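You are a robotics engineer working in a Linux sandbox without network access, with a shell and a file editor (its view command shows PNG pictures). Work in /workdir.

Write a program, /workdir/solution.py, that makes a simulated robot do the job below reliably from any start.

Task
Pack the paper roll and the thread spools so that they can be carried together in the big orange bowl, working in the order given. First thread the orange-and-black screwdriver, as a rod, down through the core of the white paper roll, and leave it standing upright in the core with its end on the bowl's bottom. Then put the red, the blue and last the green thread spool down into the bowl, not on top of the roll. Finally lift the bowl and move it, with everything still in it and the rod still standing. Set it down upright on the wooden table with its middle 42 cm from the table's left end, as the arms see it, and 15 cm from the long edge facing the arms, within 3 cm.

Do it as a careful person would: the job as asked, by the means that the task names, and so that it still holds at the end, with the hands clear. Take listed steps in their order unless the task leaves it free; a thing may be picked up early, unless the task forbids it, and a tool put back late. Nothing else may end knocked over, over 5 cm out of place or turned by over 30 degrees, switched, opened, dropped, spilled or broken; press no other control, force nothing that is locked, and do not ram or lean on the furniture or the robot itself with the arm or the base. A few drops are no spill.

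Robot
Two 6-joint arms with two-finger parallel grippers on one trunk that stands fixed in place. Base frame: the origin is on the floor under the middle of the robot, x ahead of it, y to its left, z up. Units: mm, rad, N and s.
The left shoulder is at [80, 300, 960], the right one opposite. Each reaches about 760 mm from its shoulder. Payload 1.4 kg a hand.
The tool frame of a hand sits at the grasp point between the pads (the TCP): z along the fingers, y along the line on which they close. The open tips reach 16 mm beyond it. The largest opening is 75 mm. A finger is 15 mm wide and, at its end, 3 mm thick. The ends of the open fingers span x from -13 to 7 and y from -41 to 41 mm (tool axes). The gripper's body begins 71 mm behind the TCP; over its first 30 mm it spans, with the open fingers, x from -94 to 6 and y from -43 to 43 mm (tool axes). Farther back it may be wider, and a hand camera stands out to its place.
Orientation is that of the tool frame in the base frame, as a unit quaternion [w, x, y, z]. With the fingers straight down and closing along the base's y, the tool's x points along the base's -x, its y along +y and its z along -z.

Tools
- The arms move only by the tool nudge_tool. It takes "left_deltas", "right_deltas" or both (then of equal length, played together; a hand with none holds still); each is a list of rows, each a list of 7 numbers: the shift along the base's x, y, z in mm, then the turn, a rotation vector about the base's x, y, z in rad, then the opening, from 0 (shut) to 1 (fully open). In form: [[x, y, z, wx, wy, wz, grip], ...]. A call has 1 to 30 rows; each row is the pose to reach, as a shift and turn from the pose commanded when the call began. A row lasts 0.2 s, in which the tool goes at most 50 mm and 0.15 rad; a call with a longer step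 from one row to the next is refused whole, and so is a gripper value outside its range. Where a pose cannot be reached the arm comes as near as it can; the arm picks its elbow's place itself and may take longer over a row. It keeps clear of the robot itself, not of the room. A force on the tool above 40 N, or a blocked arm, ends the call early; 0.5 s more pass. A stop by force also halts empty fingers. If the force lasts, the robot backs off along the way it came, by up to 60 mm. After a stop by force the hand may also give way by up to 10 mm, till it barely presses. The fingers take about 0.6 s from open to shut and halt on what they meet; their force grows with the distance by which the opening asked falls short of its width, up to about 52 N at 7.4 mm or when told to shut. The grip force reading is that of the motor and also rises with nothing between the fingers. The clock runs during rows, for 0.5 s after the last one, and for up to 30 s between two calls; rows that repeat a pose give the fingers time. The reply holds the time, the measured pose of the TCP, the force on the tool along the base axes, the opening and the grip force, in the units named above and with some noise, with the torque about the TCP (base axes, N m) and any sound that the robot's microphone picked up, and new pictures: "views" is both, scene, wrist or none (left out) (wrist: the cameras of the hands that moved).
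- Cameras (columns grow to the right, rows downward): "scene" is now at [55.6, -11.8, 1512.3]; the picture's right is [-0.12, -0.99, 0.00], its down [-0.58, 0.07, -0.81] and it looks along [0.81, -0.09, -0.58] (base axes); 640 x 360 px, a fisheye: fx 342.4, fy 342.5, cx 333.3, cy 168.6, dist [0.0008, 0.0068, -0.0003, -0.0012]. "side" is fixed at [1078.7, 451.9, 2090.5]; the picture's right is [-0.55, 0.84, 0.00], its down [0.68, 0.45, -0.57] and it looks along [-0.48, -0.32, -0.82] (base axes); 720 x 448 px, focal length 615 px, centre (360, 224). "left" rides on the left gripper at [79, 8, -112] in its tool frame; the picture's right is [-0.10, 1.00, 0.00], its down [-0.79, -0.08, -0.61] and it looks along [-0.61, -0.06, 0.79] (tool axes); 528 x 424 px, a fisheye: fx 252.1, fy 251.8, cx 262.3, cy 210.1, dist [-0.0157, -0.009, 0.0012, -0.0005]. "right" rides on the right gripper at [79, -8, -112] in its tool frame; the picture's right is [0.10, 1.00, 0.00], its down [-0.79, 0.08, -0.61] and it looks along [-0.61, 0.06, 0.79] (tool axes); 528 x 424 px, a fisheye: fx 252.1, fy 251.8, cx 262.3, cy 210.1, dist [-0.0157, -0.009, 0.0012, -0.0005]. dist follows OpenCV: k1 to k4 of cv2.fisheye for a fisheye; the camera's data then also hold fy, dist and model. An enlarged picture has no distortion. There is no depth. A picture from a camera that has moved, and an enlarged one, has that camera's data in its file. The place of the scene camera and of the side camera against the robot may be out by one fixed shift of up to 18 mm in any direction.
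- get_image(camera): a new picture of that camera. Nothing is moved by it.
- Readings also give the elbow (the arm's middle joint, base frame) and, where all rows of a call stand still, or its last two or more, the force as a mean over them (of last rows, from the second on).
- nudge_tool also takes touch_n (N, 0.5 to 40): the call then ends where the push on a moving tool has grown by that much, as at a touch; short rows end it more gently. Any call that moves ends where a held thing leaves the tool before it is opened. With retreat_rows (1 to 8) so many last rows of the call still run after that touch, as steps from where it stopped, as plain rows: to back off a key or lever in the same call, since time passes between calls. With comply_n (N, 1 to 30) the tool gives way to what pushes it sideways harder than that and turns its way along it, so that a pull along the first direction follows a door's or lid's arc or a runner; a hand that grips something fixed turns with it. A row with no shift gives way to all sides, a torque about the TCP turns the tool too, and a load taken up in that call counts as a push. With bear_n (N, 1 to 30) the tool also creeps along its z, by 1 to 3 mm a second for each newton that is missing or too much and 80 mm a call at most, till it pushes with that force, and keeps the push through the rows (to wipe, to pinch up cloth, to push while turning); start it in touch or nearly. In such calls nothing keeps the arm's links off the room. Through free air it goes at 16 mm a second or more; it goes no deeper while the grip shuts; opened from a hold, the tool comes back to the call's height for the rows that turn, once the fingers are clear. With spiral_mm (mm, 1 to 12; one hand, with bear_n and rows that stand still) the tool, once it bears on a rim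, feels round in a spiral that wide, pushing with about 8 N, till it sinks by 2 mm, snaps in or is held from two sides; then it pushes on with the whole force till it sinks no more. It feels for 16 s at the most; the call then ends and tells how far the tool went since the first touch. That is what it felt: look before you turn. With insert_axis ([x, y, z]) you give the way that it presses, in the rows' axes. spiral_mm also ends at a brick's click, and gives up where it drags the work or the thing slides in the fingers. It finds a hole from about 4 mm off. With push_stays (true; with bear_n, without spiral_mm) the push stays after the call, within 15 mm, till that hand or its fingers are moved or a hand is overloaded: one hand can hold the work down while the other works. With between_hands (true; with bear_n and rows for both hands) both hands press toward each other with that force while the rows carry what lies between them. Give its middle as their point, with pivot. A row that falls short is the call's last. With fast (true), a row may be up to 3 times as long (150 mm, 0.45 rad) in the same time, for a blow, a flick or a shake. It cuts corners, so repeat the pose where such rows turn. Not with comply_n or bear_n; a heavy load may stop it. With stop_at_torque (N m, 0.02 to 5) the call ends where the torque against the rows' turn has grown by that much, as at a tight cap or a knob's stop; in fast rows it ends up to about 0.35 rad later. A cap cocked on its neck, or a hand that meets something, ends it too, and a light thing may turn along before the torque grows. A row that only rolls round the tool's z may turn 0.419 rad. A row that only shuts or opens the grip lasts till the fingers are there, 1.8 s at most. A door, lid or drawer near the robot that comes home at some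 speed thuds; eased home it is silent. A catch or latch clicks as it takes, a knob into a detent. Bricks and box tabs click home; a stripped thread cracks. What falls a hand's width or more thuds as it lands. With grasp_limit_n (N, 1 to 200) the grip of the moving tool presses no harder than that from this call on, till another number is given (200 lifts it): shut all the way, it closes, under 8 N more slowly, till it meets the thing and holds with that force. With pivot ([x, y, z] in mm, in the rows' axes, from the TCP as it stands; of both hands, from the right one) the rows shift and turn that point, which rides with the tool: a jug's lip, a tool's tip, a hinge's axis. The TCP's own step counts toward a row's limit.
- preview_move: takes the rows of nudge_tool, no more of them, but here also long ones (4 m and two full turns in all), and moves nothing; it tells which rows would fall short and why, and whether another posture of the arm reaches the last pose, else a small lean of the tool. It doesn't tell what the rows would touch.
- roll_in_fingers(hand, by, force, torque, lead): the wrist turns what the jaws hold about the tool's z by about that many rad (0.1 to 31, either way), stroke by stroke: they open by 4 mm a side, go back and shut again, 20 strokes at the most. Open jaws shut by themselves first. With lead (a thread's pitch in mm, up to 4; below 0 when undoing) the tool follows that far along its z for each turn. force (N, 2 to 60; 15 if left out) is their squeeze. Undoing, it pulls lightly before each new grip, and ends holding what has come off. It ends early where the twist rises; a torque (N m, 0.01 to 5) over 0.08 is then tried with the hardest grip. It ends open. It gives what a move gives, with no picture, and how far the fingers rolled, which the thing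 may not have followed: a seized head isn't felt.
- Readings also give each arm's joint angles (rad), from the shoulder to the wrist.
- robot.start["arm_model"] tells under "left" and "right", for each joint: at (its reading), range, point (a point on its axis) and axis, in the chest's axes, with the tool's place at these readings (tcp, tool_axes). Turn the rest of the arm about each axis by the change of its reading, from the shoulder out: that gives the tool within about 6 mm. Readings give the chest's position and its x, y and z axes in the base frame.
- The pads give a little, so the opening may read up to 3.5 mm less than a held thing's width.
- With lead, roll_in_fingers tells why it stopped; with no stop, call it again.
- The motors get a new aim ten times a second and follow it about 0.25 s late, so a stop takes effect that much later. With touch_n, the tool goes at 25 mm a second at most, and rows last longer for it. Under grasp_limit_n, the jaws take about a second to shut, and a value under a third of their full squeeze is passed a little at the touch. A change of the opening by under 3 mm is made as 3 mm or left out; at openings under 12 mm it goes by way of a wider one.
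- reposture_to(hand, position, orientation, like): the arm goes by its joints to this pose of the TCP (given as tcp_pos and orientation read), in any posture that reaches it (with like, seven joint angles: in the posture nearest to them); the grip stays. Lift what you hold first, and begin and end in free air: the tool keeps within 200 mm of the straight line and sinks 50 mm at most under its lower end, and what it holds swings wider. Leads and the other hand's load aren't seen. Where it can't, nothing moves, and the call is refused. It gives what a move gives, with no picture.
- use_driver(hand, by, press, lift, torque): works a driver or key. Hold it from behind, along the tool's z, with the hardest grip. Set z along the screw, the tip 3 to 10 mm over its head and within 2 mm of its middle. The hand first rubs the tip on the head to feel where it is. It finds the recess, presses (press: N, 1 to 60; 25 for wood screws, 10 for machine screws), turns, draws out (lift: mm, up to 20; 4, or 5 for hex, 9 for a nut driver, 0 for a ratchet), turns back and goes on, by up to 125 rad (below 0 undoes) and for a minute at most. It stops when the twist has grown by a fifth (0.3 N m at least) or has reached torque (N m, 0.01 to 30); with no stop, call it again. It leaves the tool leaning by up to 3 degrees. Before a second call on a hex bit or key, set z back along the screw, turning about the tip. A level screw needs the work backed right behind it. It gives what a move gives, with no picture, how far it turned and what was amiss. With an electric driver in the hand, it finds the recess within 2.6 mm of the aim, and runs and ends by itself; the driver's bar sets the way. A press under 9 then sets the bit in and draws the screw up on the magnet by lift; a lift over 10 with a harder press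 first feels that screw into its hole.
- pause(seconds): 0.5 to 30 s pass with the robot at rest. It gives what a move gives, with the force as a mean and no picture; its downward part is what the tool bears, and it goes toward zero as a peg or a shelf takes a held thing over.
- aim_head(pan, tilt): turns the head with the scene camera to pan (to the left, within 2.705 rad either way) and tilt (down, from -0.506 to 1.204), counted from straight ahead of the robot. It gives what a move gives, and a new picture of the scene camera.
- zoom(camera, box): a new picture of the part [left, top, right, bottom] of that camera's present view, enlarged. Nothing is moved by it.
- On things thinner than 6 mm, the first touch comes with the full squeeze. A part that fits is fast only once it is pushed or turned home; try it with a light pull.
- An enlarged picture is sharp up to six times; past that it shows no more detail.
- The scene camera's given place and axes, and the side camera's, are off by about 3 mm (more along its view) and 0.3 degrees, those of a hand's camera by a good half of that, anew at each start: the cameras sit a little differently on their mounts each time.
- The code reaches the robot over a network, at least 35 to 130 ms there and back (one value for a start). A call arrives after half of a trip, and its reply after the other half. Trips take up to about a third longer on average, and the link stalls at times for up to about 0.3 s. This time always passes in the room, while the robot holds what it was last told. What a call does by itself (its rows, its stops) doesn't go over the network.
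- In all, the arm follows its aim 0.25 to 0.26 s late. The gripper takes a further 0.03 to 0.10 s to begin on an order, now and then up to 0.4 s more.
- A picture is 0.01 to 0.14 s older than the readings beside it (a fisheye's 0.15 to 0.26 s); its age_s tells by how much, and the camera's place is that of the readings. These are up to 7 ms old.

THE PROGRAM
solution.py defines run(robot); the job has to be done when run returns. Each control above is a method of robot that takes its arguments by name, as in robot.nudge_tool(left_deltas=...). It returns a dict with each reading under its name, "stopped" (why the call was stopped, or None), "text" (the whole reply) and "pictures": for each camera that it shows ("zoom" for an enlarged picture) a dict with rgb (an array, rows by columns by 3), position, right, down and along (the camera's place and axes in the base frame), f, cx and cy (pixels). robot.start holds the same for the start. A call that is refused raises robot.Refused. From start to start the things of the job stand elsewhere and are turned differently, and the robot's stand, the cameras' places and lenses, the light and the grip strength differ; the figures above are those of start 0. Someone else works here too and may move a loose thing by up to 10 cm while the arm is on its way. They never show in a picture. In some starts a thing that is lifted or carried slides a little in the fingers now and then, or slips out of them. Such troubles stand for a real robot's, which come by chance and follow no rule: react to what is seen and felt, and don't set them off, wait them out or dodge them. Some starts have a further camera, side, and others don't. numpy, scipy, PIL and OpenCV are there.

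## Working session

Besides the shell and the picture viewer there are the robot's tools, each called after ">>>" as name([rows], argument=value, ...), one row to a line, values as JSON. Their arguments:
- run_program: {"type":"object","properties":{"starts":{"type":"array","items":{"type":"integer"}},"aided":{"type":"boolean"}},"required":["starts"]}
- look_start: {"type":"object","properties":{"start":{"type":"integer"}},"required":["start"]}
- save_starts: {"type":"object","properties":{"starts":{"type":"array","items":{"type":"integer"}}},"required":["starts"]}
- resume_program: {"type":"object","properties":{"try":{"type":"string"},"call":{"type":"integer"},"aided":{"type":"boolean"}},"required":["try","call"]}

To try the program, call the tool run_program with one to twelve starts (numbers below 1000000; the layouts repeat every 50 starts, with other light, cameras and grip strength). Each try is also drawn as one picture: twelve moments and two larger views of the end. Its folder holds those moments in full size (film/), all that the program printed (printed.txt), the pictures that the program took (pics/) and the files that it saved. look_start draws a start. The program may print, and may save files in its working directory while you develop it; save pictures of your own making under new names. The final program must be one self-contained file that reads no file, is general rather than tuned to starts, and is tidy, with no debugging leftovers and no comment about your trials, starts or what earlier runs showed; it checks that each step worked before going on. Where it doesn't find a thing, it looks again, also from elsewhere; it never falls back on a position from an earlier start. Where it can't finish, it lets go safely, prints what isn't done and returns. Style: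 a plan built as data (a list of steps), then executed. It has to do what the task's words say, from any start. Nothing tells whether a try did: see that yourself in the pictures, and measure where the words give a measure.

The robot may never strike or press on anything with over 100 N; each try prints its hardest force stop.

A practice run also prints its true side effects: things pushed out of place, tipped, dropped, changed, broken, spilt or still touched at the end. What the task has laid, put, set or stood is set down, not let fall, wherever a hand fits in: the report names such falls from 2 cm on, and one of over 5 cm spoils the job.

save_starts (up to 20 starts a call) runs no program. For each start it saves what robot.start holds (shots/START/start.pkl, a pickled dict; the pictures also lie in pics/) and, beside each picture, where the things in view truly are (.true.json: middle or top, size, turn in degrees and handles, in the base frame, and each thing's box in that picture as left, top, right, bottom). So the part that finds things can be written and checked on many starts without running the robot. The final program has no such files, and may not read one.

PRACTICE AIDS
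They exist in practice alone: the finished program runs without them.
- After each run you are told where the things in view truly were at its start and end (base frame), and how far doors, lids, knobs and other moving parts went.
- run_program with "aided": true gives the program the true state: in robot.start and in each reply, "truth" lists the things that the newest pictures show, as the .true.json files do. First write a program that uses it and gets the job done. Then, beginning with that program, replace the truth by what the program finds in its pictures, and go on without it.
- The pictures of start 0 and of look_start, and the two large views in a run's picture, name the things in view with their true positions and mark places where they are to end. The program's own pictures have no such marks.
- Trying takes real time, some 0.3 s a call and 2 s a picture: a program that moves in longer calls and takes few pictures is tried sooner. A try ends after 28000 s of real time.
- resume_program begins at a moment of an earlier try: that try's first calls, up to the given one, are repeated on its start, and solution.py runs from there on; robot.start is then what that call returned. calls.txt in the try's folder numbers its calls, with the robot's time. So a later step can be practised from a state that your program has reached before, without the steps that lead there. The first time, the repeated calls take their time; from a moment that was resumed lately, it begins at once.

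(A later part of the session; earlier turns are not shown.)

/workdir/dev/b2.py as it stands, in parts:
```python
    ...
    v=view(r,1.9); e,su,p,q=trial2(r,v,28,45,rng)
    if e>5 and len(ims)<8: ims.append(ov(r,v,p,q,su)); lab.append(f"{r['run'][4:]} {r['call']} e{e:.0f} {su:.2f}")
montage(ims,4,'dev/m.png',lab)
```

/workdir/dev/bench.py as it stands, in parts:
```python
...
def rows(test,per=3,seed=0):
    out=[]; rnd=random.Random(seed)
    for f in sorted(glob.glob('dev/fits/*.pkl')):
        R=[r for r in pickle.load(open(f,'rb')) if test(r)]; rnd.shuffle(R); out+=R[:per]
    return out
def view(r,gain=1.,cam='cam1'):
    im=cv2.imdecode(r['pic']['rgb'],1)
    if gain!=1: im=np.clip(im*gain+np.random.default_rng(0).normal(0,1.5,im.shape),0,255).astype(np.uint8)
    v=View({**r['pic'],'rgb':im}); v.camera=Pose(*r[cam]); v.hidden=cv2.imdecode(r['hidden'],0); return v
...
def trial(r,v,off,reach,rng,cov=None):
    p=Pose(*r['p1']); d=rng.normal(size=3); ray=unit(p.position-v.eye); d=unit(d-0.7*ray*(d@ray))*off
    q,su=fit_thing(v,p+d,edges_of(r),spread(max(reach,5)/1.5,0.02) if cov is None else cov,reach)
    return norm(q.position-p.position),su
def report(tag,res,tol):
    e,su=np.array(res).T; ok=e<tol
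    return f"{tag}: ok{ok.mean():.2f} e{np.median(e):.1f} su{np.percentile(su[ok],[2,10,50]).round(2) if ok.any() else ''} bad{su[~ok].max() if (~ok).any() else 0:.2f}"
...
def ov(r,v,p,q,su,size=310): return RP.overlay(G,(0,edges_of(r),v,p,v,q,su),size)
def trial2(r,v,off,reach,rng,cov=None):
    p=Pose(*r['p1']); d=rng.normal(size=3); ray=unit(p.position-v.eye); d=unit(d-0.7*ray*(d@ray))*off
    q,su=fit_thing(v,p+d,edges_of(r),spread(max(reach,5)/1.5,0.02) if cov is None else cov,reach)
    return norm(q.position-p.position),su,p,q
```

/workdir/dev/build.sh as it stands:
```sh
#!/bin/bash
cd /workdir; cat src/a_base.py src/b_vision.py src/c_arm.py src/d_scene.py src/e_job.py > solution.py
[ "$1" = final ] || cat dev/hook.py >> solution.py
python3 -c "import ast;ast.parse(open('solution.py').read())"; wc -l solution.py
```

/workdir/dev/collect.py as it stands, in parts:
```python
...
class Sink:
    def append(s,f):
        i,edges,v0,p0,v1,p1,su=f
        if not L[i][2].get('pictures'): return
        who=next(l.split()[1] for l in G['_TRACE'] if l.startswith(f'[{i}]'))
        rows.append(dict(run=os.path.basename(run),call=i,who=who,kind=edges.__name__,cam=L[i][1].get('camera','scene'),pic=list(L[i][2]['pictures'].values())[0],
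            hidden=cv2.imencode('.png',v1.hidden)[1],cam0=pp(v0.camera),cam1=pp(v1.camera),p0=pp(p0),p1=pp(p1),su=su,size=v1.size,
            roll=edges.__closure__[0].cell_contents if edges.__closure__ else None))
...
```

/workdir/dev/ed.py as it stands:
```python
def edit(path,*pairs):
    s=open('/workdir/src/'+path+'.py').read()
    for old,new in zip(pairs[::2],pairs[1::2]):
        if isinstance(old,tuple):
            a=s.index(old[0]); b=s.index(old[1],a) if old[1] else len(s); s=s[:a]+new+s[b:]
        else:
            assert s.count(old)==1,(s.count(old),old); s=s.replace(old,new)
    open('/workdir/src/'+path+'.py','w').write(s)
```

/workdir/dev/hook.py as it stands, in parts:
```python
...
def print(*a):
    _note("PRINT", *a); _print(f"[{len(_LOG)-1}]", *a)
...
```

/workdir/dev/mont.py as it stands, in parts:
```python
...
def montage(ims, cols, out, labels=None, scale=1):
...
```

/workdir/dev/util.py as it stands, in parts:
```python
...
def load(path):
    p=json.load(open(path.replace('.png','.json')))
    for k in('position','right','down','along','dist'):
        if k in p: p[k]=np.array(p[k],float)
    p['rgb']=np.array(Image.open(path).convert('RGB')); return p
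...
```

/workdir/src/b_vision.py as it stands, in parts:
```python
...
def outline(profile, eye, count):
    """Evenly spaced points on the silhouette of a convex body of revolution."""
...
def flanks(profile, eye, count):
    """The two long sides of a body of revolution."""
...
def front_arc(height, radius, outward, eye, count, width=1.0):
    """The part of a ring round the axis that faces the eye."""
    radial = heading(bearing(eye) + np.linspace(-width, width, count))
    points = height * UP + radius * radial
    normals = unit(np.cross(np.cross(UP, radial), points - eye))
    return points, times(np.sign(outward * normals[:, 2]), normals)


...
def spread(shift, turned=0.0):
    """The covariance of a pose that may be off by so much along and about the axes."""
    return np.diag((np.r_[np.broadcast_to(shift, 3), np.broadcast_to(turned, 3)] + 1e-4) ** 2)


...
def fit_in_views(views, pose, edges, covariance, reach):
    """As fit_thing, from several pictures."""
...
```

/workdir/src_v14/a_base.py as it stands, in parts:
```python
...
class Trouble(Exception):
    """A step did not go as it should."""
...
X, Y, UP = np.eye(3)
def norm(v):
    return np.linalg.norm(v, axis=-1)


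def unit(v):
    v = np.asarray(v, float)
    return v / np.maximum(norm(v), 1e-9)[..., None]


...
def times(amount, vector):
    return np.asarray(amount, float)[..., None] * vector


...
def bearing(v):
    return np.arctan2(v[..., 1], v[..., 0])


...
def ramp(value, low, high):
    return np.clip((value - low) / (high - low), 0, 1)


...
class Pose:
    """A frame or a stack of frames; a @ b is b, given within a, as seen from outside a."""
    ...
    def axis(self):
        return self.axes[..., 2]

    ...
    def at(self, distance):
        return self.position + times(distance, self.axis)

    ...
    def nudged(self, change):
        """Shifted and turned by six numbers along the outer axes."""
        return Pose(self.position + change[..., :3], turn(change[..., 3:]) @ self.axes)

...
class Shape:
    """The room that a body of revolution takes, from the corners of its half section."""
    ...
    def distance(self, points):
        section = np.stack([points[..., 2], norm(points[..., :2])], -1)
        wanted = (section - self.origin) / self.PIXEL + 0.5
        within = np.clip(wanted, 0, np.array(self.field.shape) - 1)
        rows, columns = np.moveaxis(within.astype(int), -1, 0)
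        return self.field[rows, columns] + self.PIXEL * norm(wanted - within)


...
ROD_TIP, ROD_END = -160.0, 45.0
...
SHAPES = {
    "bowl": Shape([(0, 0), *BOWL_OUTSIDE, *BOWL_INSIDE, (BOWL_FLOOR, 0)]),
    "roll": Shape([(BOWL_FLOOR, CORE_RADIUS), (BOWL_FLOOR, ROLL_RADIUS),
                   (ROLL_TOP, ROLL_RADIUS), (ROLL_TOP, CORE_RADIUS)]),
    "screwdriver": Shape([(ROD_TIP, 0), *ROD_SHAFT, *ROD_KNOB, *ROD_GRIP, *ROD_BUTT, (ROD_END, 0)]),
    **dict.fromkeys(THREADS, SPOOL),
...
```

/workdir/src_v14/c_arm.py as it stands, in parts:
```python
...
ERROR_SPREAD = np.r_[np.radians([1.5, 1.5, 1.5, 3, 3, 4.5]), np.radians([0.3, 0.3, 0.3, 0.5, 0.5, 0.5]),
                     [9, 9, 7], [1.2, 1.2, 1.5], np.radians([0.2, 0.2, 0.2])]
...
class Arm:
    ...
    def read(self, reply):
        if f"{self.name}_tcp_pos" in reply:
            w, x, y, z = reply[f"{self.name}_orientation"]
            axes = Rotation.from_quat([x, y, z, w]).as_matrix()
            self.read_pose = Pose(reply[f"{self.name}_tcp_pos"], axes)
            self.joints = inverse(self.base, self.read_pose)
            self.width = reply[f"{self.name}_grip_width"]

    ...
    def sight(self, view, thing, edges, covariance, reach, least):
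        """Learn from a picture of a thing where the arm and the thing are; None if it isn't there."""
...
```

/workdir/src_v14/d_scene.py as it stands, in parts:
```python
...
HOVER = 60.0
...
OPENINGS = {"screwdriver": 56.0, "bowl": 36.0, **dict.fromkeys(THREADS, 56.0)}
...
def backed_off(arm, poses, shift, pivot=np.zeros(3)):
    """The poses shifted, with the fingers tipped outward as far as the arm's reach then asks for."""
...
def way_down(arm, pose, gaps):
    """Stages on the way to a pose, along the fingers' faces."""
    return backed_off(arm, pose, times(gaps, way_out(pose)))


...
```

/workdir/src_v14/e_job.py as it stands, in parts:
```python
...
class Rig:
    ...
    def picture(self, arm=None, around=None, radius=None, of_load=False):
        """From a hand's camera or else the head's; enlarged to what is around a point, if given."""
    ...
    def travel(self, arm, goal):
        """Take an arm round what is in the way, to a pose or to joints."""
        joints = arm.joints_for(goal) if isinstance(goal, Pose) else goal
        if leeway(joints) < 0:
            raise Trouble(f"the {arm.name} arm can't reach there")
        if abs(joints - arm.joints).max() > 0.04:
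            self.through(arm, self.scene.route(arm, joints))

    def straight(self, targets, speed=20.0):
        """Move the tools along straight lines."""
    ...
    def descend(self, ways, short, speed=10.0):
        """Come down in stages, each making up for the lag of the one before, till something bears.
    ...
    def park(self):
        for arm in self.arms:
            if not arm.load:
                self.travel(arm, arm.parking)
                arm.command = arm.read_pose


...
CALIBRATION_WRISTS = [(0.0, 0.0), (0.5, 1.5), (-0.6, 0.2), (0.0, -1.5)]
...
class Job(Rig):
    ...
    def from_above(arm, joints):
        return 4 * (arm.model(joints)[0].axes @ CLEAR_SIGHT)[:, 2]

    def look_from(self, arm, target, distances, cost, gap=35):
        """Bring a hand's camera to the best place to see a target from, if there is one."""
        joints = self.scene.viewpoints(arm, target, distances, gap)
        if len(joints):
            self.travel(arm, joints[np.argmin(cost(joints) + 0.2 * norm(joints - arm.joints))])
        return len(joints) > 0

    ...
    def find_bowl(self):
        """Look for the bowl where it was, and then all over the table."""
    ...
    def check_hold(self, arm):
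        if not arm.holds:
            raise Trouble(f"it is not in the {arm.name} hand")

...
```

View /workdir/dev/m.png

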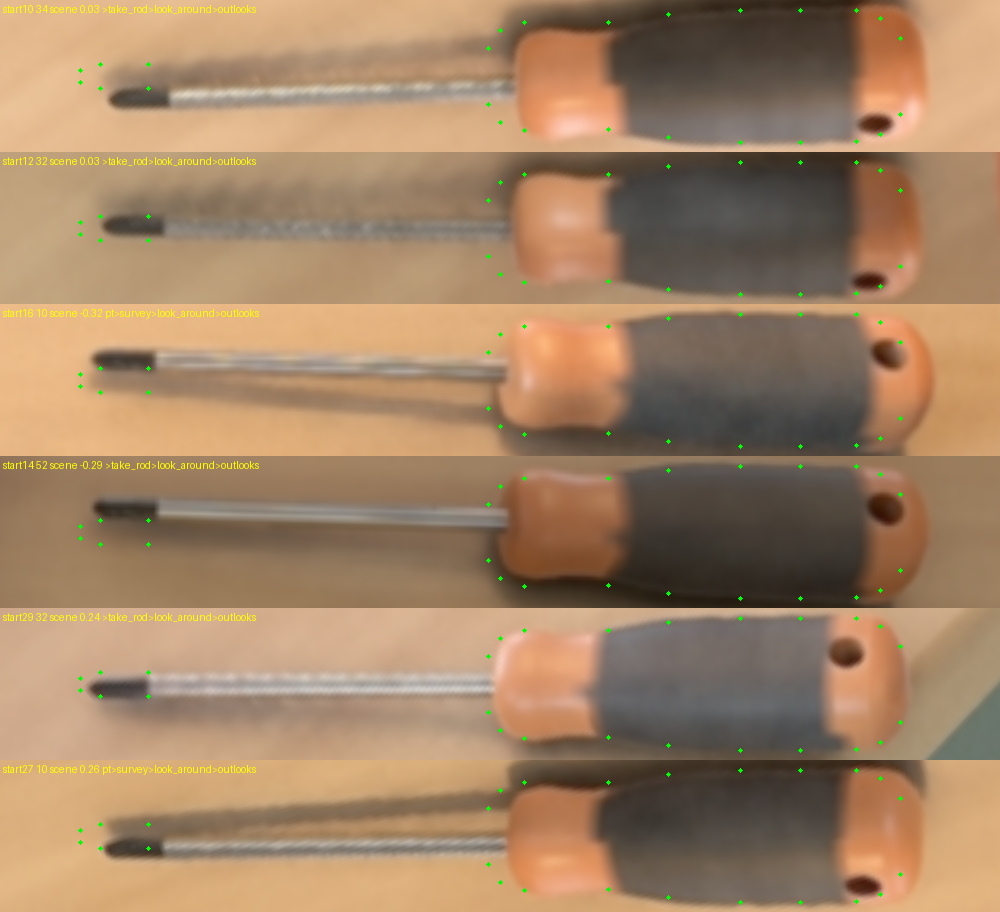

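```bash
cd /workdir; python3 - <<'E'
import sys; sys.path.insert(0,'dev')
from ed import edit
edit('a_base',('ROD_TIP, ROD_END = ','ROD_REST ='),
'''ROD_TIP, ROD_END = -153.0, 51.0
ROD_BIT = np.array([(ROD_TIP, 1.0), (-149, 2.5), (-138, 2.5)])
ROD_SHAFT = np.array([(distance, 2.5) for distance in np.linspace(-138, -52, 7)])
ROD_KNOB = np.array([(-52, 7), (-50, 11.5), (-45, 13.3), (-35, 12.4), (-26, 13.2)])
ROD_GRIP = np.array([(-26, 13.4), (-13, 15.6), (5, 16.6), (20, 16.6), (34, 16.5)])
ROD_BUTT = np.array([(40, 16.6), (45, 15), (49, 10), (ROD_END, 4)])
''',
'''    "screwdriver": Shape([(ROD_TIP, 0), *ROD_SHAFT, *ROD_KNOB, *ROD_GRIP, *ROD_BUTT, (ROD_END, 0)]),''',
'''    "screwdriver": Shape([(ROD_TIP, 0), *ROD_BIT, *ROD_SHAFT, *ROD_KNOB, *ROD_GRIP, *ROD_BUTT,
                          (ROD_END, 0)]),''')
edit('b_vision',('def handle_edges','def caps_edges'),
'''def handle_edges(eye):
    points, normals = outline(np.r_[ROD_GRIP[1:], ROD_BUTT], eye, 40)
    butt = points[:, 2] > ROD_GRIP[-1, 0] + 1
    return [("grey", *flanks(ROD_GRIP, eye, 14)),
            ("orange", *flanks(ROD_KNOB[1:], eye, 5)),
            ("orange", points[butt], normals[butt]),
            ("grey", *front_arc(*ROD_GRIP[0], -1, eye, 8)),
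            ("grey", *front_arc(*ROD_GRIP[-1], 1, eye, 8))]


def rod_edges(eye):
    """Those of the handle, and those of the shaft that the handle doesn't hide."""
    edges = handle_edges(eye)
    for kind, points, normals in (("dark", *outline(ROD_BIT, eye, 14)),
                                  ("either", *flanks(ROD_SHAFT, eye, 12))):
        sight_lines = points + times(np.linspace(20, 180, 17)[:, None], unit(eye - points))
        open_to = SHAPES["screwdriver"].distance(sight_lines).min(0) > 0
        edges.append((kind, points[open_to], normals[open_to]))
    return edges


''',
'''    stripes = [("grip", -25, 30, 0, 9, 1.0), ("grip", -30, 35, 27, 33, -0.7),
               ("knob", -52, -33, 0, 8, 0.7), ("knob", -55, -30, 24, 30, -0.7),
               ("knob", 37, 45, 0, 8, 0.2),
               ("thin", -160, -70, 0, 4, 0.8), ("thin", -160, -70, 14, 20, -0.8)]''',
'''    stripes = [("grip", -23, 30, 0, 9, 1.0), ("grip", -28, 35, 27, 33, -0.7),
               ("knob", -49, -31, 0, 8, 0.7), ("knob", -52, -28, 24, 30, -0.7),
               ("knob", 37, 48, 0, 8, 0.2),
               ("thin", -153, -65, 0, 4, 0.8), ("thin", -153, -65, 14, 20, -0.8)]''',
'''((-15, 0, 15), (-46, -40, -34))''','''((-15, 0, 15), (-44, -38, -33))''')
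E
cat > dev/b5.py <<'E'
exec(open('dev/bench.py').read())
for f in sorted(glob.glob('dev/fits/*.pkl')):
    R=[r for r in pickle.load(open(f,'rb')) if r['kind']=='rod_edges' and r['su']>0.4]
    for a,b in zip(R,R[1:]):
        if a['cam']=='scene' and b['cam']!='scene' and '>take' in b['who'] and 'insert' not in b['who']:
            va,vb=view(a),view(b); p=Pose(*b['p1']); out=[]
            for dr in (-0.05,0):
                q=p.nudged(np.r_[0,0,0,unit(np.cross(p.axis,UP))*dr])
                for _ in range(2): q,su=fit_in_views([vb,va],q,rod_edges,spread(3,0.06),4)
                out.append(f"droop {q.axis[2]:.3f} z {q.position[2]:.1f} su {su:.2f}")
            print(a['run'],b['call'],out,'yaw',round(np.degrees(bearing(p.axis))))
E
timeout 400 python3 dev/b5.py
```

```text
012_start10 36 ['droop 0.045 z 917.9 su 0.63', 'droop 0.043 z 918.0 su 0.63'] yaw 52
012_start10 58 ['droop 0.084 z 917.3 su 0.66', 'droop 0.088 z 917.6 su 0.64'] yaw 88
012_start11 34 ['droop -0.004 z 916.6 su 0.67', 'droop -0.003 z 916.6 su 0.67'] yaw -74
012_start12 34 ['droop 0.050 z 918.3 su 0.75', 'droop 0.050 z 918.3 su 0.76'] yaw 48
012_start12 57 ['droop 0.050 z 919.6 su 0.68', 'droop 0.051 z 919.7 su 0.67'] yaw 73
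012_start13 36 ['droop 0.028 z 916.8 su 0.61', 'droop 0.028 z 916.9 su 0.63'] yaw -101
012_start13 62 ['droop 0.017 z 917.2 su 0.68', 'droop 0.024 z 917.7 su 0.70'] yaw -101
012_start8 36 ['droop 0.029 z 919.0 su 0.55', 'droop 0.034 z 919.6 su 0.57'] yaw 30
012_start8 65 ['droop 0.067 z 920.1 su 0.66', 'droop 0.068 z 920.2 su 0.66'] yaw 97
013_start13 34 ['droop 0.029 z 916.8 su 0.63', 'droop 0.029 z 916.9 su 0.63'] yaw -101
013_start13 56 ['droop 0.077 z 917.4 su 0.68', 'droop 0.077 z 917.4 su 0.67'] yaw 100
013_start14 34 ['droop 0.009 z 915.4 su 0.57', 'droop 0.041 z 915.3 su 0.57'] yaw -31
013_start14 54 ['droop 0.010 z 917.7 su 0.80', 'droop 0.010 z 917.7 su 0.80'] yaw -91
013_start15 34 ['droop 0.038 z 922.3 su 0.71', 'droop 0.038 z 922.3 su 0.71'] yaw 2
013_start15 56 ['droop 0.052 z 922.6 su 0.68', 'droop 0.053 z 922.7 su 0.67'] yaw 77
013_start16 34 ['droop 0.039 z 917.0 su 0.66', 'droop 0.040 z 917.0 su 0.66'] yaw -93
013_start17 36 ['droop -0.000 z 917.9 su 0.55', 'droop 0.069 z 918.1 su 0.66'] yaw 83
013_start18 34 ['droop 0.058 z 932.4 su 0.64', 'droop 0.059 z 932.3 su 0.64'] yaw 82
013_start18 56 ['droop 0.031 z 932.1 su 0.64', 'droop 0.043 z 933.0 su 0.65'] yaw -99
013_start19 34 ['droop 0.041 z 919.0 su 0.56', 'droop 0.041 z 918.9 su 0.57'] yaw 165
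013_start19 42 ['droop -0.014 z 919.3 su 0.56', 'droop 0.078 z 918.2 su 0.57'] yaw 161
013_start19 62 ['droop 0.032 z 919.5 su 0.62', 'droop 0.075 z 919.4 su 0.62'] yaw 103
014_start20 35 ['droop 0.021 z 912.2 su 0.71', 'droop 0.021 z 912.3 su 0.72'] yaw -91
014_start20 44 ['droop 0.036 z 916.9 su 0.66', 'droop 0.043 z 916.7 su 0.66'] yaw -97
014_start20 66 ['droop 0.011 z 915.7 su 0.66', 'droop 0.085 z 914.7 su 0.71'] yaw 98
014_start21 35 ['droop 0.049 z 914.8 su 0.57', 'droop 0.051 z 914.8 su 0.57'] yaw -179
014_start21 43 ['droop 0.052 z 914.5 su 0.59', 'droop 0.063 z 914.5 su 0.62'] yaw -179
014_start21 51 ['droop 0.054 z 914.1 su 0.59', 'droop 0.055 z 914.2 su 0.59'] yaw -179
014_start21 59 ['droop 0.046 z 914.1 su 0.56', 'droop 0.054 z 914.6 su 0.57'] yaw -179
014_start21 67 ['droop 0.057 z 913.9 su 0.58', 'droop 0.060 z 913.8 su 0.60'] yaw -179
014_start21 75 ['droop 0.047 z 913.9 su 0.58', 'droop 0.065 z 913.9 su 0.63'] yaw -179
014_start22 35 ['droop 0.044 z 922.2 su 0.60', 'droop 0.049 z 922.6 su 0.60'] yaw 175
014_start22 56 ['droop 0.015 z 920.2 su 0.55', 'droop 0.063 z 919.9 su 0.67'] yaw 124
014_start23 35 ['droop 0.042 z 923.8 su 0.63', 'droop 0.048 z 923.8 su 0.63'] yaw -29
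014_start23 56 ['droop -0.009 z 923.2 su 0.63', 'droop 0.087 z 923.8 su 0.69'] yaw 85
014_start24 56 ['droop 0.064 z 919.8 su 0.69', 'droop 0.065 z 920.0 su 0.69'] yaw 71
014_start25 32 ['droop 0.048 z 917.7 su 0.61', 'droop 0.049 z 918.0 su 0.64'] yaw -24
014_start25 54 ['droop 0.018 z 920.2 su 0.63', 'droop 0.072 z 919.6 su 0.72'] yaw 95
014_start26 34 ['droop 0.057 z 921.7 su 0.74', 'droop 0.059 z 921.6 su 0.74'] yaw -37
014_start26 55 ['droop 0.059 z 925.2 su 0.66', 'droop 0.059 z 925.2 su 0.66'] yaw 75
014_start27 34 ['droop 0.042 z 922.7 su 0.63', 'droop 0.039 z 922.7 su 0.61'] yaw 71
014_start27 55 ['droop 0.054 z 923.4 su 0.67', 'droop 0.054 z 923.5 su 0.69'] yaw 87
014_start29 34 ['droop 0.044 z 917.5 su 0.74', 'droop 0.044 z 917.5 su 0.74'] yaw -147
014_start29 55 ['droop 0.022 z 921.8 su 0.67', 'droop 0.023 z 921.9 su 0.68'] yaw -93
```

```bash
cd /workdir; cat > dev/b3.py <<'E'
exec(open('dev/bench.py').read())
R=rows(lambda r:r['kind']=='rod_edges' and r['who'].endswith('>take') and (r['su']>0.35 or '21' in r['run']),4)
print(len(R)); ims=[]
for gain in (1,1.9):
  for off,reach in ((7,14),(3,6)):
    rng=np.random.default_rng(1); a=[];b=[]
    for r in R:
        if r['su']<0.35: r['cam1'],r['p1']=r['cam0'],r['p0']
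        v=view(r,gain); e,su,p,q=trial2(r,v,off,reach,rng,spread((5,5,3),(0,0,.06))); a.append((abs((q.position-p.position)@unit(np.cross(p.axis,UP)))*2,su)); b.append(trial(r,v,35,reach,rng)[1])
        if gain==1 and reach==14: ims.append((su,ov(r,v,p,q,su),f"{r['run'][4:]} {r['call']} e{e:.0f} {su:.2f}"))
    print(report(f'x{gain} {reach}',a,4),'false',np.percentile(b,[50,90,100]).round(2),flush=True)
ims.sort(key=lambda t:t[0]); ims=ims[:7]+ims[-1:]
montage([i[1] for i in ims],4,'dev/m.png',[i[2] for i in ims])
E
timeout 550 python3 dev/b3.py
```

```text
80
x1 14: ok0.97 e0.3 su[0.44 0.53 0.66] bad0.48 false [0.17 0.36 0.51]
x1 6: ok0.99 e0.3 su[0.45 0.5  0.65] bad0.48 false [0.08 0.2  0.4 ]
x1.9 14: ok0.99 e0.4 su[0.46 0.49 0.64] bad0.44 false [0.22 0.42 0.52]
x1.9 6: ok1.00 e0.2 su[0.43 0.49 0.63] bad0.00 false [0.13 0.27 0.41]
```

View /workdir/dev/m.png

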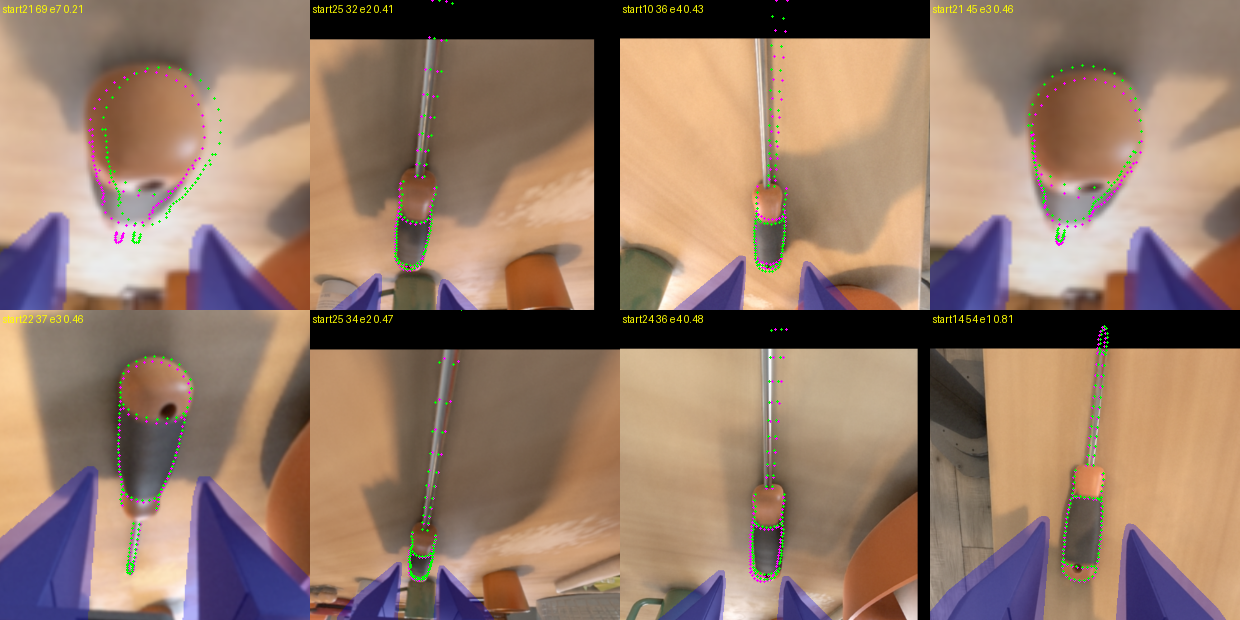

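```bash
cd /workdir; python3 - <<'E'
import sys; sys.path.insert(0,'dev')
from ed import edit
edit('c_arm',
'''        self.error, self.covariance = np.zeros(21), np.diag(ERROR_SPREAD ** 2)
        self.sighted_at = self.joints
''','''        self.forget_errors()
''',
'''    def read(self, reply):''','''    def forget_errors(self):
        self.error, self.covariance = np.zeros(21), np.diag(ERROR_SPREAD ** 2)
        self.sighted_at = self.joints

    def read(self, reply):''')
edit('d_scene',
'''        self.clutter_from = 0.0
''','''        self.clutter_from = 0.0
        self.tried = []         # grasps that came to nothing
''',
'''    costs = (held_back / 6) ** 2 + np.abs(sides)
''','''    costs = (held_back / 6) ** 2 + np.abs(sides)
    for tried in scene.tried:
        unlike = norm(poses.position - tried.position) / 20 + norm(norm(poses.axes - tried.axes)) / 0.3
        costs = costs + 1.5 * np.exp(-unlike ** 2)
''')
edit('e_job',
'''CALIBRATION_WRISTS = [(0.0, 0.0), (0.5, 1.5), (-0.6, 0.2), (0.0, -1.5)]
''','''CALIBRATION_WRISTS = [(0.0, 0.0), (0.5, 1.5), (-0.6, 0.2), (0.0, -1.5), (0.5, -0.6), (-0.3, 1.0), (0.2, 0.5)]
''',
'''    def sight_bowl(self, arm, reach=14, least=0.45):
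        """Tie a hand to the bowl by a look from its camera."""
        view = self.picture(arm)
        if not arm.sight(view, self.scene.bowl, self.scene.bowl_edges, spread(0.7), reach, least):
            raise Trouble(f"the {arm.name} hand doesn't see the bowl where it should be")
''','''    def sees_bowl(self, arm, reach, least):
        scene = self.scene
        return bool(arm.sight(self.picture(arm), scene.bowl, scene.bowl_edges, spread(0.7), reach, least))

    def sight_bowl(self, arm):
        """Tie a hand to the bowl by a look from its camera."""
        if not self.sees_bowl(arm, 14, 0.45):
            raise Trouble(f"the {arm.name} hand doesn't see the bowl where it should be")

    def calibrate(self, arm):
        """Let an arm learn its errors from looks at the bowl, with its wrist turned in several ways."""
        bowl, sightings = self.scene.bowl, 0
        arm.forget_errors()
        for wrist in CALIBRATION_WRISTS:
            self.look_from(arm, bowl.at(80), (290, 350), lambda j: norm(j[:, 4:] - wrist), 55)
            sightings += self.sees_bowl(arm, 50 if sightings < 2 else 25, 0.5)
            if sightings == 4:
                break
        self.park()
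        self.find_bowl()
        if sightings < 3 or norm(self.scene.bowl.position - bowl.position) > 4:
            raise Trouble(f"the {arm.name} hand doesn't see the bowl where it should be")
''',
'''            for index, wrist in enumerate(CALIBRATION_WRISTS):
                self.look_from(arm, scene.bowl.at(80), (290, 350), lambda j: norm(j[:, 4:] - wrist), 55)
                self.sight_bowl(arm, 50 if index < 2 else 25, 0.5)
            self.travel(arm, arm.parking)
''','''            self.calibrate(arm)
''',
'''            self.travel(arm, joints[np.argmin(cost(joints) + 0.2 * norm(joints - arm.joints))])
''','''            too_level = 2 * ramp(self.from_above(arm, joints), -1.4, 0)
            self.travel(arm, joints[np.argmin(cost(joints) + too_level + 0.2 * norm(joints - arm.joints))])
''',
'''        arm.opening = OPENINGS[name]
        self.travel(arm, way_down(arm, grasp, HOVER))
        for gaps in ([30.0], [16.0, 6.0, 0.0]):
''','''        arm.opening = OPENINGS[name]
        self.scene.tried.append(grasp)
        self.travel(arm, way_down(arm, grasp, HOVER))
        for reach, gaps in ((14, [30.0]), (6, [16.0, 6.0, 0.0])):
''',
'''                              14, least)''','''                              reach, least)''',
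'''        self.straight({arm: backed_off(arm, arm.pose, HOVER * UP)})
        self.check_hold(arm)
''','''        self.straight({arm: backed_off(arm, arm.pose, HOVER * UP)})
        self.check_hold(arm)
        self.scene.tried.clear()
''',
'''        self.descend({arm: way}, 20)
        self.check_hold(arm)
''','''        self.descend({arm: way}, 20)
        self.check_hold(arm)
        self.sight_bowl(watcher)
''')
E
dev/build.sh
```

```text
1909 solution.py
```

>>> run_program(starts=[21,28,30,31,32,33,34,35,36,37,38,39])

```text
start 21: the program ran to its end; ended at 371 s after 200 calls; force stops 0; side effects: none; picture: runs/017_start21/film.png
truly, at the start (base frame, mm): cross screwdriver middle [495.0, -267.0, 915.0], turned 3.0 degrees; mixbowl top [500.0, -99.0, 907.0], turned 90.0 degrees; red thread spool middle [618.0, 304.0, 922.0], turned -41.0 degrees; plastic bowl middle [500.0, -99.0, 951.0], turned 90.0 degrees; blue thread spool middle [570.0, 132.0, 922.0], turned 169.0 degrees; green thread spool middle [480.0, 225.0, 922.0], turned -79.0 degrees; table edge top [485.0, -450.0, 900.0], turned 90.0 degrees; toilet roll middle [500.0, -99.0, 956.0], turned 90.0 degrees; green mug middle [704.0, -397.0, 945.0], turned -110.0 degrees; water jug middle [718.0, 312.0, 980.0], turned -95.0 degrees; lettuce leaf middle [700.0, 141.0, 915.0], turned 94.0 degrees
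truly, at the end (base frame, mm): cross screwdriver middle [512.0, 91.0, 1007.0], turned -150.0 degrees; mixbowl top [501.0, 83.0, 907.0], turned 91.0 degrees; red thread spool middle [449.0, 124.0, 950.0], turned -93.0 degrees; plastic bowl middle [501.0, 83.0, 951.0], turned 91.0 degrees; blue thread spool middle [484.0, 148.0, 954.0], turned 161.0 degrees; green thread spool middle [435.0, 85.0, 953.0], turned -21.0 degrees; table edge top [485.0, -450.0, 900.0], turned 90.0 degrees; lid middle [690.0, -529.0, 1083.0], turned -90.0 degrees
[200] Done.

start 28: the program ran to its end; ended at 362 s after 196 calls; force stops 0; side effects: none; picture: runs/017_start28/film.png
truly, at the start (base frame, mm): cross screwdriver middle [542.0, -242.0, 915.0], turned -159.0 degrees; red thread spool middle [571.0, 349.0, 922.0], turned -44.0 degrees; plastic bowl middle [579.0, 0.0, 951.0], turned 90.0 degrees; blue thread spool middle [676.0, 192.0, 922.0], turned -59.0 degrees; green thread spool middle [497.0, 351.0, 922.0], turned 46.0 degrees; table edge top [535.0, -400.0, 900.0], turned 90.0 degrees; toilet roll middle [579.0, 0.0, 956.0], turned 90.0 degrees
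truly, at the end (base frame, mm): cross screwdriver middle [561.0, 135.0, 1007.0], turned -150.0 degrees; mixbowl top [553.0, 129.0, 907.0], turned 90.0 degrees; red thread spool middle [490.0, 149.0, 952.0], turned -29.0 degrees; plastic bowl middle [553.0, 129.0, 951.0], turned 90.0 degrees; blue thread spool middle [494.0, 97.0, 940.0], turned 18.0 degrees; green thread spool middle [521.0, 187.0, 951.0], turned 25.0 degrees; table edge top [535.0, -400.0, 900.0], turned 90.0 degrees
truly, parts that move: frother button slides from 0 (shut) to 3 (open) mm: -0 at the start, -0 to -0 on the way, -0 at the end; spinner lid turns from 0 (shut) to 100 (open) degrees: -0 at the start, -0 to -0 on the way, -0 at the end; spinner basket turns from 0 (shut) to 360 (open) degrees: 0 at the start, 0 to 0 on the way, 0 at the end; spinner crank turns from 0 (shut) to 360 (open) degrees: -0 at the start, -0 to -0 on the way, -0 at the end
[196] Done.

start 30: the program ran to its end; ended at 275 s after 129 calls; force stops 0; side effects: none; picture: runs/017_start30/film.png
truly, at the start (base frame, mm): cross screwdriver middle [558.0, -315.0, 915.0], turned -151.0 degrees; mixbowl top [550.0, -89.0, 907.0], turned 90.0 degrees; red thread spool middle [649.0, 360.0, 922.0], turned 23.0 degrees; plastic bowl middle [550.0, -89.0, 951.0], turned 90.0 degrees; blue thread spool middle [446.0, 248.0, 922.0], turned -24.0 degrees; green thread spool middle [519.0, 188.0, 922.0], turned -110.0 degrees; table edge top [535.0, -450.0, 900.0], turned 90.0 degrees; toilet roll middle [550.0, -89.0, 956.0], turned 90.0 degrees
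truly, at the end (base frame, mm): cross screwdriver middle [572.0, -233.0, 915.0], turned -152.0 degrees; red thread spool middle [649.0, 360.0, 922.0], turned 23.0 degrees; plastic bowl middle [550.0, -89.0, 951.0], turned 90.0 degrees; blue thread spool middle [446.0, 248.0, 922.0], turned -24.0 degrees; green thread spool middle [519.0, 188.0, 922.0], turned -110.0 degrees; table edge top [535.0, -450.0, 900.0], turned 90.0 degrees
truly, parts that move: frother button slides from 0 (shut) to 3 (open) mm: -0 at the start, -0 to -0 on the way, -0 at the end
[38] stand the screwdriver in the roll's core: it is no longer where it was
[55] stand the screwdriver in the roll's core: the screwdriver can't be taken where it lies
[73] stand the screwdriver in the roll's core: the screwdriver can't be taken where it lies
[91] stand the screwdriver in the roll's core: the screwdriver can't be taken where it lies
[109] stand the screwdriver in the roll's core: the screwdriver can't be taken where it lies
[127] stand the screwdriver in the roll's core: the screwdriver can't be taken where it lies
[129] Not done: stand the screwdriver in the roll's core; put the red spool into the bowl; put the blue spool into the bowl; put the green spool into the bowl; carry the bowl to its place

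start 31: the program ran to its end; ended at 357 s after 197 calls; force stops 0; side effects: none; picture: runs/017_start31/film.png
truly, at the start (base frame, mm): cross screwdriver middle [587.0, -358.0, 915.0], turned 163.0 degrees; mixbowl top [581.0, -100.0, 907.0], turned 90.0 degrees; red thread spool middle [611.0, 161.0, 922.0], turned -80.0 degrees; plastic bowl middle [581.0, -100.0, 951.0], turned 90.0 degrees; blue thread spool middle [677.0, 82.0, 922.0], turned 125.0 degrees; green thread spool middle [504.0, 308.0, 922.0], turned 34.0 degrees; table edge top [535.0, -500.0, 900.0], turned 90.0 degrees; toilet roll middle [581.0, -100.0, 956.0], turned 90.0 degrees
truly, at the end (base frame, mm): cross screwdriver middle [561.0, 43.0, 1007.0], turned -168.0 degrees; mixbowl top [550.0, 34.0, 907.0], turned 93.0 degrees; red thread spool middle [496.0, 72.0, 951.0], turned -56.0 degrees; plastic bowl middle [550.0, 34.0, 951.0], turned 93.0 degrees; blue thread spool middle [530.0, 97.0, 953.0], turned 88.0 degrees; green thread spool middle [483.0, 34.0, 953.0], turned 70.0 degrees; table edge top [535.0, -500.0, 900.0], turned 90.0 degrees
truly, parts that move: frother button slides from 0 (shut) to 3 (open) mm: -0 at the start, -0 to -0 on the way, -0 at the end; spinner lid turns from 0 (shut) to 100 (open) degrees: -0 at the start, -0 to -0 on the way, -0 at the end; spinner crank turns from 0 (shut) to 360 (open) degrees: -0 at the start, -0 to -0 on the way, -0 at the end; spinner basket turns from 0 (shut) to 360 (open) degrees: 0 at the start, 0 to 0 on the way, 0 at the end
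[197] Done.

start 32: the program ran to its end; ended at 478 s after 244 calls; force stops 0; side effects: none; picture: runs/017_start32/film.png
truly, at the start (base frame, mm): cross screwdriver middle [587.0, -131.0, 915.0], turned 16.0 degrees; mixbowl top [550.0, 37.0, 907.0], turned 90.0 degrees; red thread spool middle [668.0, 427.0, 922.0], turned 135.0 degrees; plastic bowl middle [550.0, 37.0, 951.0], turned 90.0 degrees; blue thread spool middle [606.0, 267.0, 922.0], turned 131.0 degrees; green thread spool middle [505.0, 199.0, 922.0], turned -5.0 degrees; table edge top [535.0, -400.0, 900.0], turned 90.0 degrees; toilet roll middle [550.0, 37.0, 956.0], turned 90.0 degrees; lettuce leaf middle [750.0, 277.0, 915.0], turned 94.0 degrees
truly, at the end (base frame, mm): cross screwdriver middle [560.0, 129.0, 1007.0], turned -141.0 degrees; red thread spool middle [484.0, 154.0, 950.0], turned 78.0 degrees; plastic bowl middle [547.0, 129.0, 951.0], turned 79.0 degrees; blue thread spool middle [514.0, 187.0, 948.0], turned 93.0 degrees; green thread spool middle [482.0, 112.0, 939.0], turned 16.0 degrees; table edge top [535.0, -400.0, 900.0], turned 90.0 degrees
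[89] put the red spool into the bowl: it is no longer where it was
[186] carry the bowl to its place: the bowl has slid in the fingers
[209] carry the bowl to its place: the bowl has slid in the fingers
[244] Done.

start 33: the program ran to its end; ended at 272 s after 149 calls; force stops 0; side effects: none; picture: runs/017_start33/film.png
truly, at the start (base frame, mm): cross screwdriver middle [494.0, -391.0, 915.0], turned -82.0 degrees; mixbowl top [500.0, -91.0, 907.0], turned 90.0 degrees; red thread spool middle [569.0, 287.0, 922.0], turned -54.0 degrees; plastic bowl middle [500.0, -91.0, 951.0], turned 90.0 degrees; blue thread spool middle [423.0, 160.0, 922.0], turned -147.0 degrees; green thread spool middle [418.0, 85.0, 922.0], turned 175.0 degrees; table edge top [485.0, -450.0, 900.0], turned 90.0 degrees; water jug middle [718.0, 320.0, 980.0], turned -95.0 degrees; lettuce leaf middle [700.0, 149.0, 915.0], turned 94.0 degrees; toilet roll middle [500.0, -91.0, 956.0], turned 90.0 degrees; whole milk bottle middle [690.0, -521.0, 994.0], turned -90.0 degrees
truly, at the end (base frame, mm): cross screwdriver middle [376.0, -339.0, 916.0], turned -57.0 degrees; red thread spool middle [569.0, 287.0, 922.0], turned -54.0 degrees; plastic bowl middle [500.0, -91.0, 951.0], turned 90.0 degrees; blue thread spool middle [423.0, 160.0, 922.0], turned -147.0 degrees; green thread spool middle [418.0, 85.0, 922.0], turned 175.0 degrees; table edge top [485.0, -450.0, 900.0], turned 90.0 degrees; lid middle [690.0, -521.0, 1083.0], turned -90.0 degrees
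[47] stand the screwdriver in the roll's core: stopped in row 15 (right hand): the held thing left the tool; the commanded pose is now the measured one
[67] stand the screwdriver in the roll's core: the screwdriver is not to be seen
[87] stand the screwdriver in the roll's core: the screwdriver is not to be seen
[107] stand the screwdriver in the roll's core: the screwdriver is not to be seen
[127] stand the screwdriver in the roll's core: the screwdriver is not to be seen
[147] stand the screwdriver in the roll's core: the screwdriver is not to be seen
[149] Not done: stand the screwdriver in the roll's core; put the red spool into the bowl; put the blue spool into the bowl; put the green spool into the bowl; carry the bowl to its place

start 34: the program ran to its end; ended at 383 s after 205 calls; force stops 0; side effects: none; picture: runs/017_start34/film.png
truly, at the start (base frame, mm): cross screwdriver middle [559.0, -251.0, 915.0], turned -134.0 degrees; red thread spool middle [580.0, 390.0, 922.0], turned 28.0 degrees; plastic bowl middle [594.0, 0.0, 951.0], turned 90.0 degrees; blue thread spool middle [592.0, 141.0, 922.0], turned -18.0 degrees; green thread spool middle [554.0, 312.0, 922.0], turned -42.0 degrees; table edge top [535.0, -400.0, 900.0], turned 90.0 degrees; toilet roll middle [594.0, 0.0, 956.0], turned 90.0 degrees
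truly, at the end (base frame, mm): cross screwdriver middle [566.0, 137.0, 1007.0], turned -150.0 degrees; mixbowl top [556.0, 127.0, 907.0], turned 92.0 degrees; red thread spool middle [497.0, 159.0, 953.0], turned 51.0 degrees; plastic bowl middle [556.0, 127.0, 951.0], turned 92.0 degrees; blue thread spool middle [523.0, 185.0, 951.0], turned -21.0 degrees; green thread spool middle [489.0, 120.0, 953.0], turned 16.0 degrees; table edge top [535.0, -400.0, 900.0], turned 90.0 degrees
truly, parts that move: frother button slides from 0 (shut) to 3 (open) mm: -0 at the start, -0 to -0 on the way, -0 at the end
[59] stand the screwdriver in the roll's core: it is no longer where it was
[205] Done.

start 35: the program ran to its end; ended at 356 s after 196 calls; force stops 0; side effects: none; picture: runs/017_start35/film.png
truly, at the start (base frame, mm): cross screwdriver middle [565.0, -337.0, 915.0], turned -135.0 degrees; mixbowl top [550.0, -77.0, 907.0], turned 90.0 degrees; red thread spool middle [632.0, 267.0, 922.0], turned -130.0 degrees; plastic bowl middle [550.0, -77.0, 951.0], turned 90.0 degrees; blue thread spool middle [580.0, 171.0, 922.0], turned -61.0 degrees; green thread spool middle [470.0, 196.0, 922.0], turned 154.0 degrees; table edge top [535.0, -500.0, 900.0], turned 90.0 degrees; toilet roll middle [550.0, -77.0, 956.0], turned 90.0 degrees
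truly, at the end (base frame, mm): cross screwdriver middle [553.0, 45.0, 1007.0], turned -84.0 degrees; mixbowl top [553.0, 33.0, 907.0], turned 93.0 degrees; red thread spool middle [488.0, 49.0, 953.0], turned -144.0 degrees; plastic bowl middle [553.0, 33.0, 951.0], turned 93.0 degrees; blue thread spool middle [515.0, 86.0, 951.0], turned -51.0 degrees; green thread spool middle [489.0, 13.0, 952.0], turned -148.0 degrees; table edge top [535.0, -500.0, 900.0], turned 90.0 degrees
[196] Done.

start 36: the program ran to its end; ended at 431 s after 229 calls; force stops 0; side effects: none; picture: runs/017_start36/film.png
truly, at the start (base frame, mm): cross screwdriver middle [557.0, -477.0, 915.0], turned -9.0 degrees; mixbowl top [550.0, -146.0, 907.0], turned 90.0 degrees; red thread spool middle [553.0, 207.0, 922.0], turned 81.0 degrees; plastic bowl middle [550.0, -146.0, 951.0], turned 90.0 degrees; blue thread spool middle [460.0, 45.0, 922.0], turned 146.0 degrees; green thread spool middle [443.0, 252.0, 922.0], turned -14.0 degrees; table edge top [535.0, -500.0, 900.0], turned 90.0 degrees; whole milk bottle middle [740.0, -576.0, 994.0], turned -90.0 degrees
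truly, at the end (base frame, mm): cross screwdriver middle [561.0, 16.0, 1007.0], turned 139.0 degrees; mixbowl top [554.0, 30.0, 907.0], turned 97.0 degrees; red thread spool middle [495.0, 61.0, 952.0], turned 115.0 degrees; plastic bowl middle [554.0, 30.0, 951.0], turned 97.0 degrees; blue thread spool middle [519.0, 86.0, 951.0], turned 169.0 degrees; green thread spool middle [487.0, 27.0, 953.0], turned 19.0 degrees; table edge top [535.0, -500.0, 900.0], turned 90.0 degrees
[55] stand the screwdriver in the roll's core: it is no longer where it was
[189] carry the bowl to its place: stopped in row 6 (right hand): the held thing left the tool; the commanded pose is now the measured one
[229] Done.

start 37: the program ran to its end; ended at 315 s after 167 calls; force stops 0; side effects: none; picture: runs/017_start37/film.png
truly, at the start (base frame, mm): cross screwdriver middle [541.0, -313.0, 915.0], turned -105.0 degrees; mixbowl top [550.0, -47.0, 907.0], turned 90.0 degrees; red thread spool middle [559.0, 271.0, 922.0], turned 150.0 degrees; plastic bowl middle [550.0, -47.0, 951.0], turned 90.0 degrees; blue thread spool middle [512.0, 99.0, 922.0], turned -70.0 degrees; green thread spool middle [488.0, 276.0, 922.0], turned -179.0 degrees; table edge top [535.0, -500.0, 900.0], turned 90.0 degrees; toilet roll middle [550.0, -47.0, 956.0], turned 90.0 degrees
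truly, at the end (base frame, mm): cross screwdriver middle [613.0, -55.0, 988.0], turned -122.0 degrees; red thread spool middle [559.0, 271.0, 922.0], turned 150.0 degrees; plastic bowl middle [551.0, -47.0, 951.0], turned 91.0 degrees; blue thread spool middle [512.0, 99.0, 922.0], turned -70.0 degrees; green thread spool middle [488.0, 276.0, 922.0], turned -179.0 degrees; table edge top [535.0, -500.0, 900.0], turned 90.0 degrees
[65] stand the screwdriver in the roll's core: stopped in row 27 (right hand): the held thing left the tool; the commanded pose is now the measured one
[85] stand the screwdriver in the roll's core: the screwdriver is not to be seen
[105] stand the screwdriver in the roll's core: the screwdriver is not to be seen
[125] stand the screwdriver in the roll's core: the screwdriver is not to be seen
[145] stand the screwdriver in the roll's core: the screwdriver is not to be seen
[165] stand the screwdriver in the roll's core: the screwdriver is not to be seen
[167] Not done: stand the screwdriver in the roll's core; put the red spool into the bowl; put the blue spool into the bowl; put the green spool into the bowl; carry the bowl to its place

start 38: the program ran to its end; ended at 372 s after 199 calls; force stops 0; side effects: none; picture: runs/017_start38/film.png
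truly, at the start (base frame, mm): cross screwdriver middle [518.0, -443.0, 915.0], turned -60.0 degrees; mixbowl top [550.0, -118.0, 907.0], turned 90.0 degrees; red thread spool middle [620.0, 280.0, 922.0], turned -68.0 degrees; plastic bowl middle [550.0, -118.0, 951.0], turned 90.0 degrees; blue thread spool middle [618.0, 206.0, 922.0], turned -7.0 degrees; green thread spool middle [444.0, 39.0, 922.0], turned -44.0 degrees; table edge top [535.0, -450.0, 900.0], turned 90.0 degrees; whole milk bottle middle [740.0, -548.0, 994.0], turned -90.0 degrees
truly, at the end (base frame, mm): cross screwdriver middle [564.0, 82.0, 1008.0], turned 175.0 degrees; mixbowl top [551.0, 81.0, 907.0], turned 89.0 degrees; red thread spool middle [500.0, 124.0, 951.0], turned -66.0 degrees; plastic bowl middle [551.0, 81.0, 951.0], turned 89.0 degrees; blue thread spool middle [535.0, 146.0, 954.0], turned -33.0 degrees; green thread spool middle [484.0, 86.0, 954.0], turned 38.0 degrees; table edge top [535.0, -450.0, 900.0], turned 90.0 degrees
[199] Done.

start 39: the program ran to its end; ended at 376 s after 194 calls; force stops 0; side effects: none; picture: runs/017_start39/film.png
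truly, at the start (base frame, mm): cross screwdriver middle [435.0, -238.0, 915.0], turned -173.0 degrees; red thread spool middle [514.0, 333.0, 922.0], turned -102.0 degrees; plastic bowl middle [500.0, 9.0, 951.0], turned 90.0 degrees; blue thread spool middle [513.0, 214.0, 922.0], turned 133.0 degrees; green thread spool middle [452.0, 174.0, 922.0], turned -61.0 degrees; table edge top [485.0, -450.0, 900.0], turned 90.0 degrees; toilet roll middle [500.0, 9.0, 956.0], turned 90.0 degrees; lettuce leaf middle [700.0, 249.0, 915.0], turned 94.0 degrees; green mug middle [704.0, -289.0, 945.0], turned -110.0 degrees; salad dish middle [700.0, 159.0, 912.0], turned 90.0 degrees; lettuce leaf middle [700.0, 159.0, 915.0], turned 90.0 degrees; whole milk bottle middle [690.0, -421.0, 994.0], turned -90.0 degrees; water jug middle [718.0, 420.0, 980.0], turned -95.0 degrees
truly, at the end (base frame, mm): cross screwdriver middle [514.0, 89.0, 1007.0], turned -146.0 degrees; red thread spool middle [445.0, 117.0, 955.0], turned -89.0 degrees; plastic bowl middle [502.0, 81.0, 951.0], turned 90.0 degrees; blue thread spool middle [480.0, 145.0, 955.0], turned 124.0 degrees; green thread spool middle [437.0, 66.0, 952.0], turned 20.0 degrees; table edge top [485.0, -450.0, 900.0], turned 90.0 degrees
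[194] Done.
```

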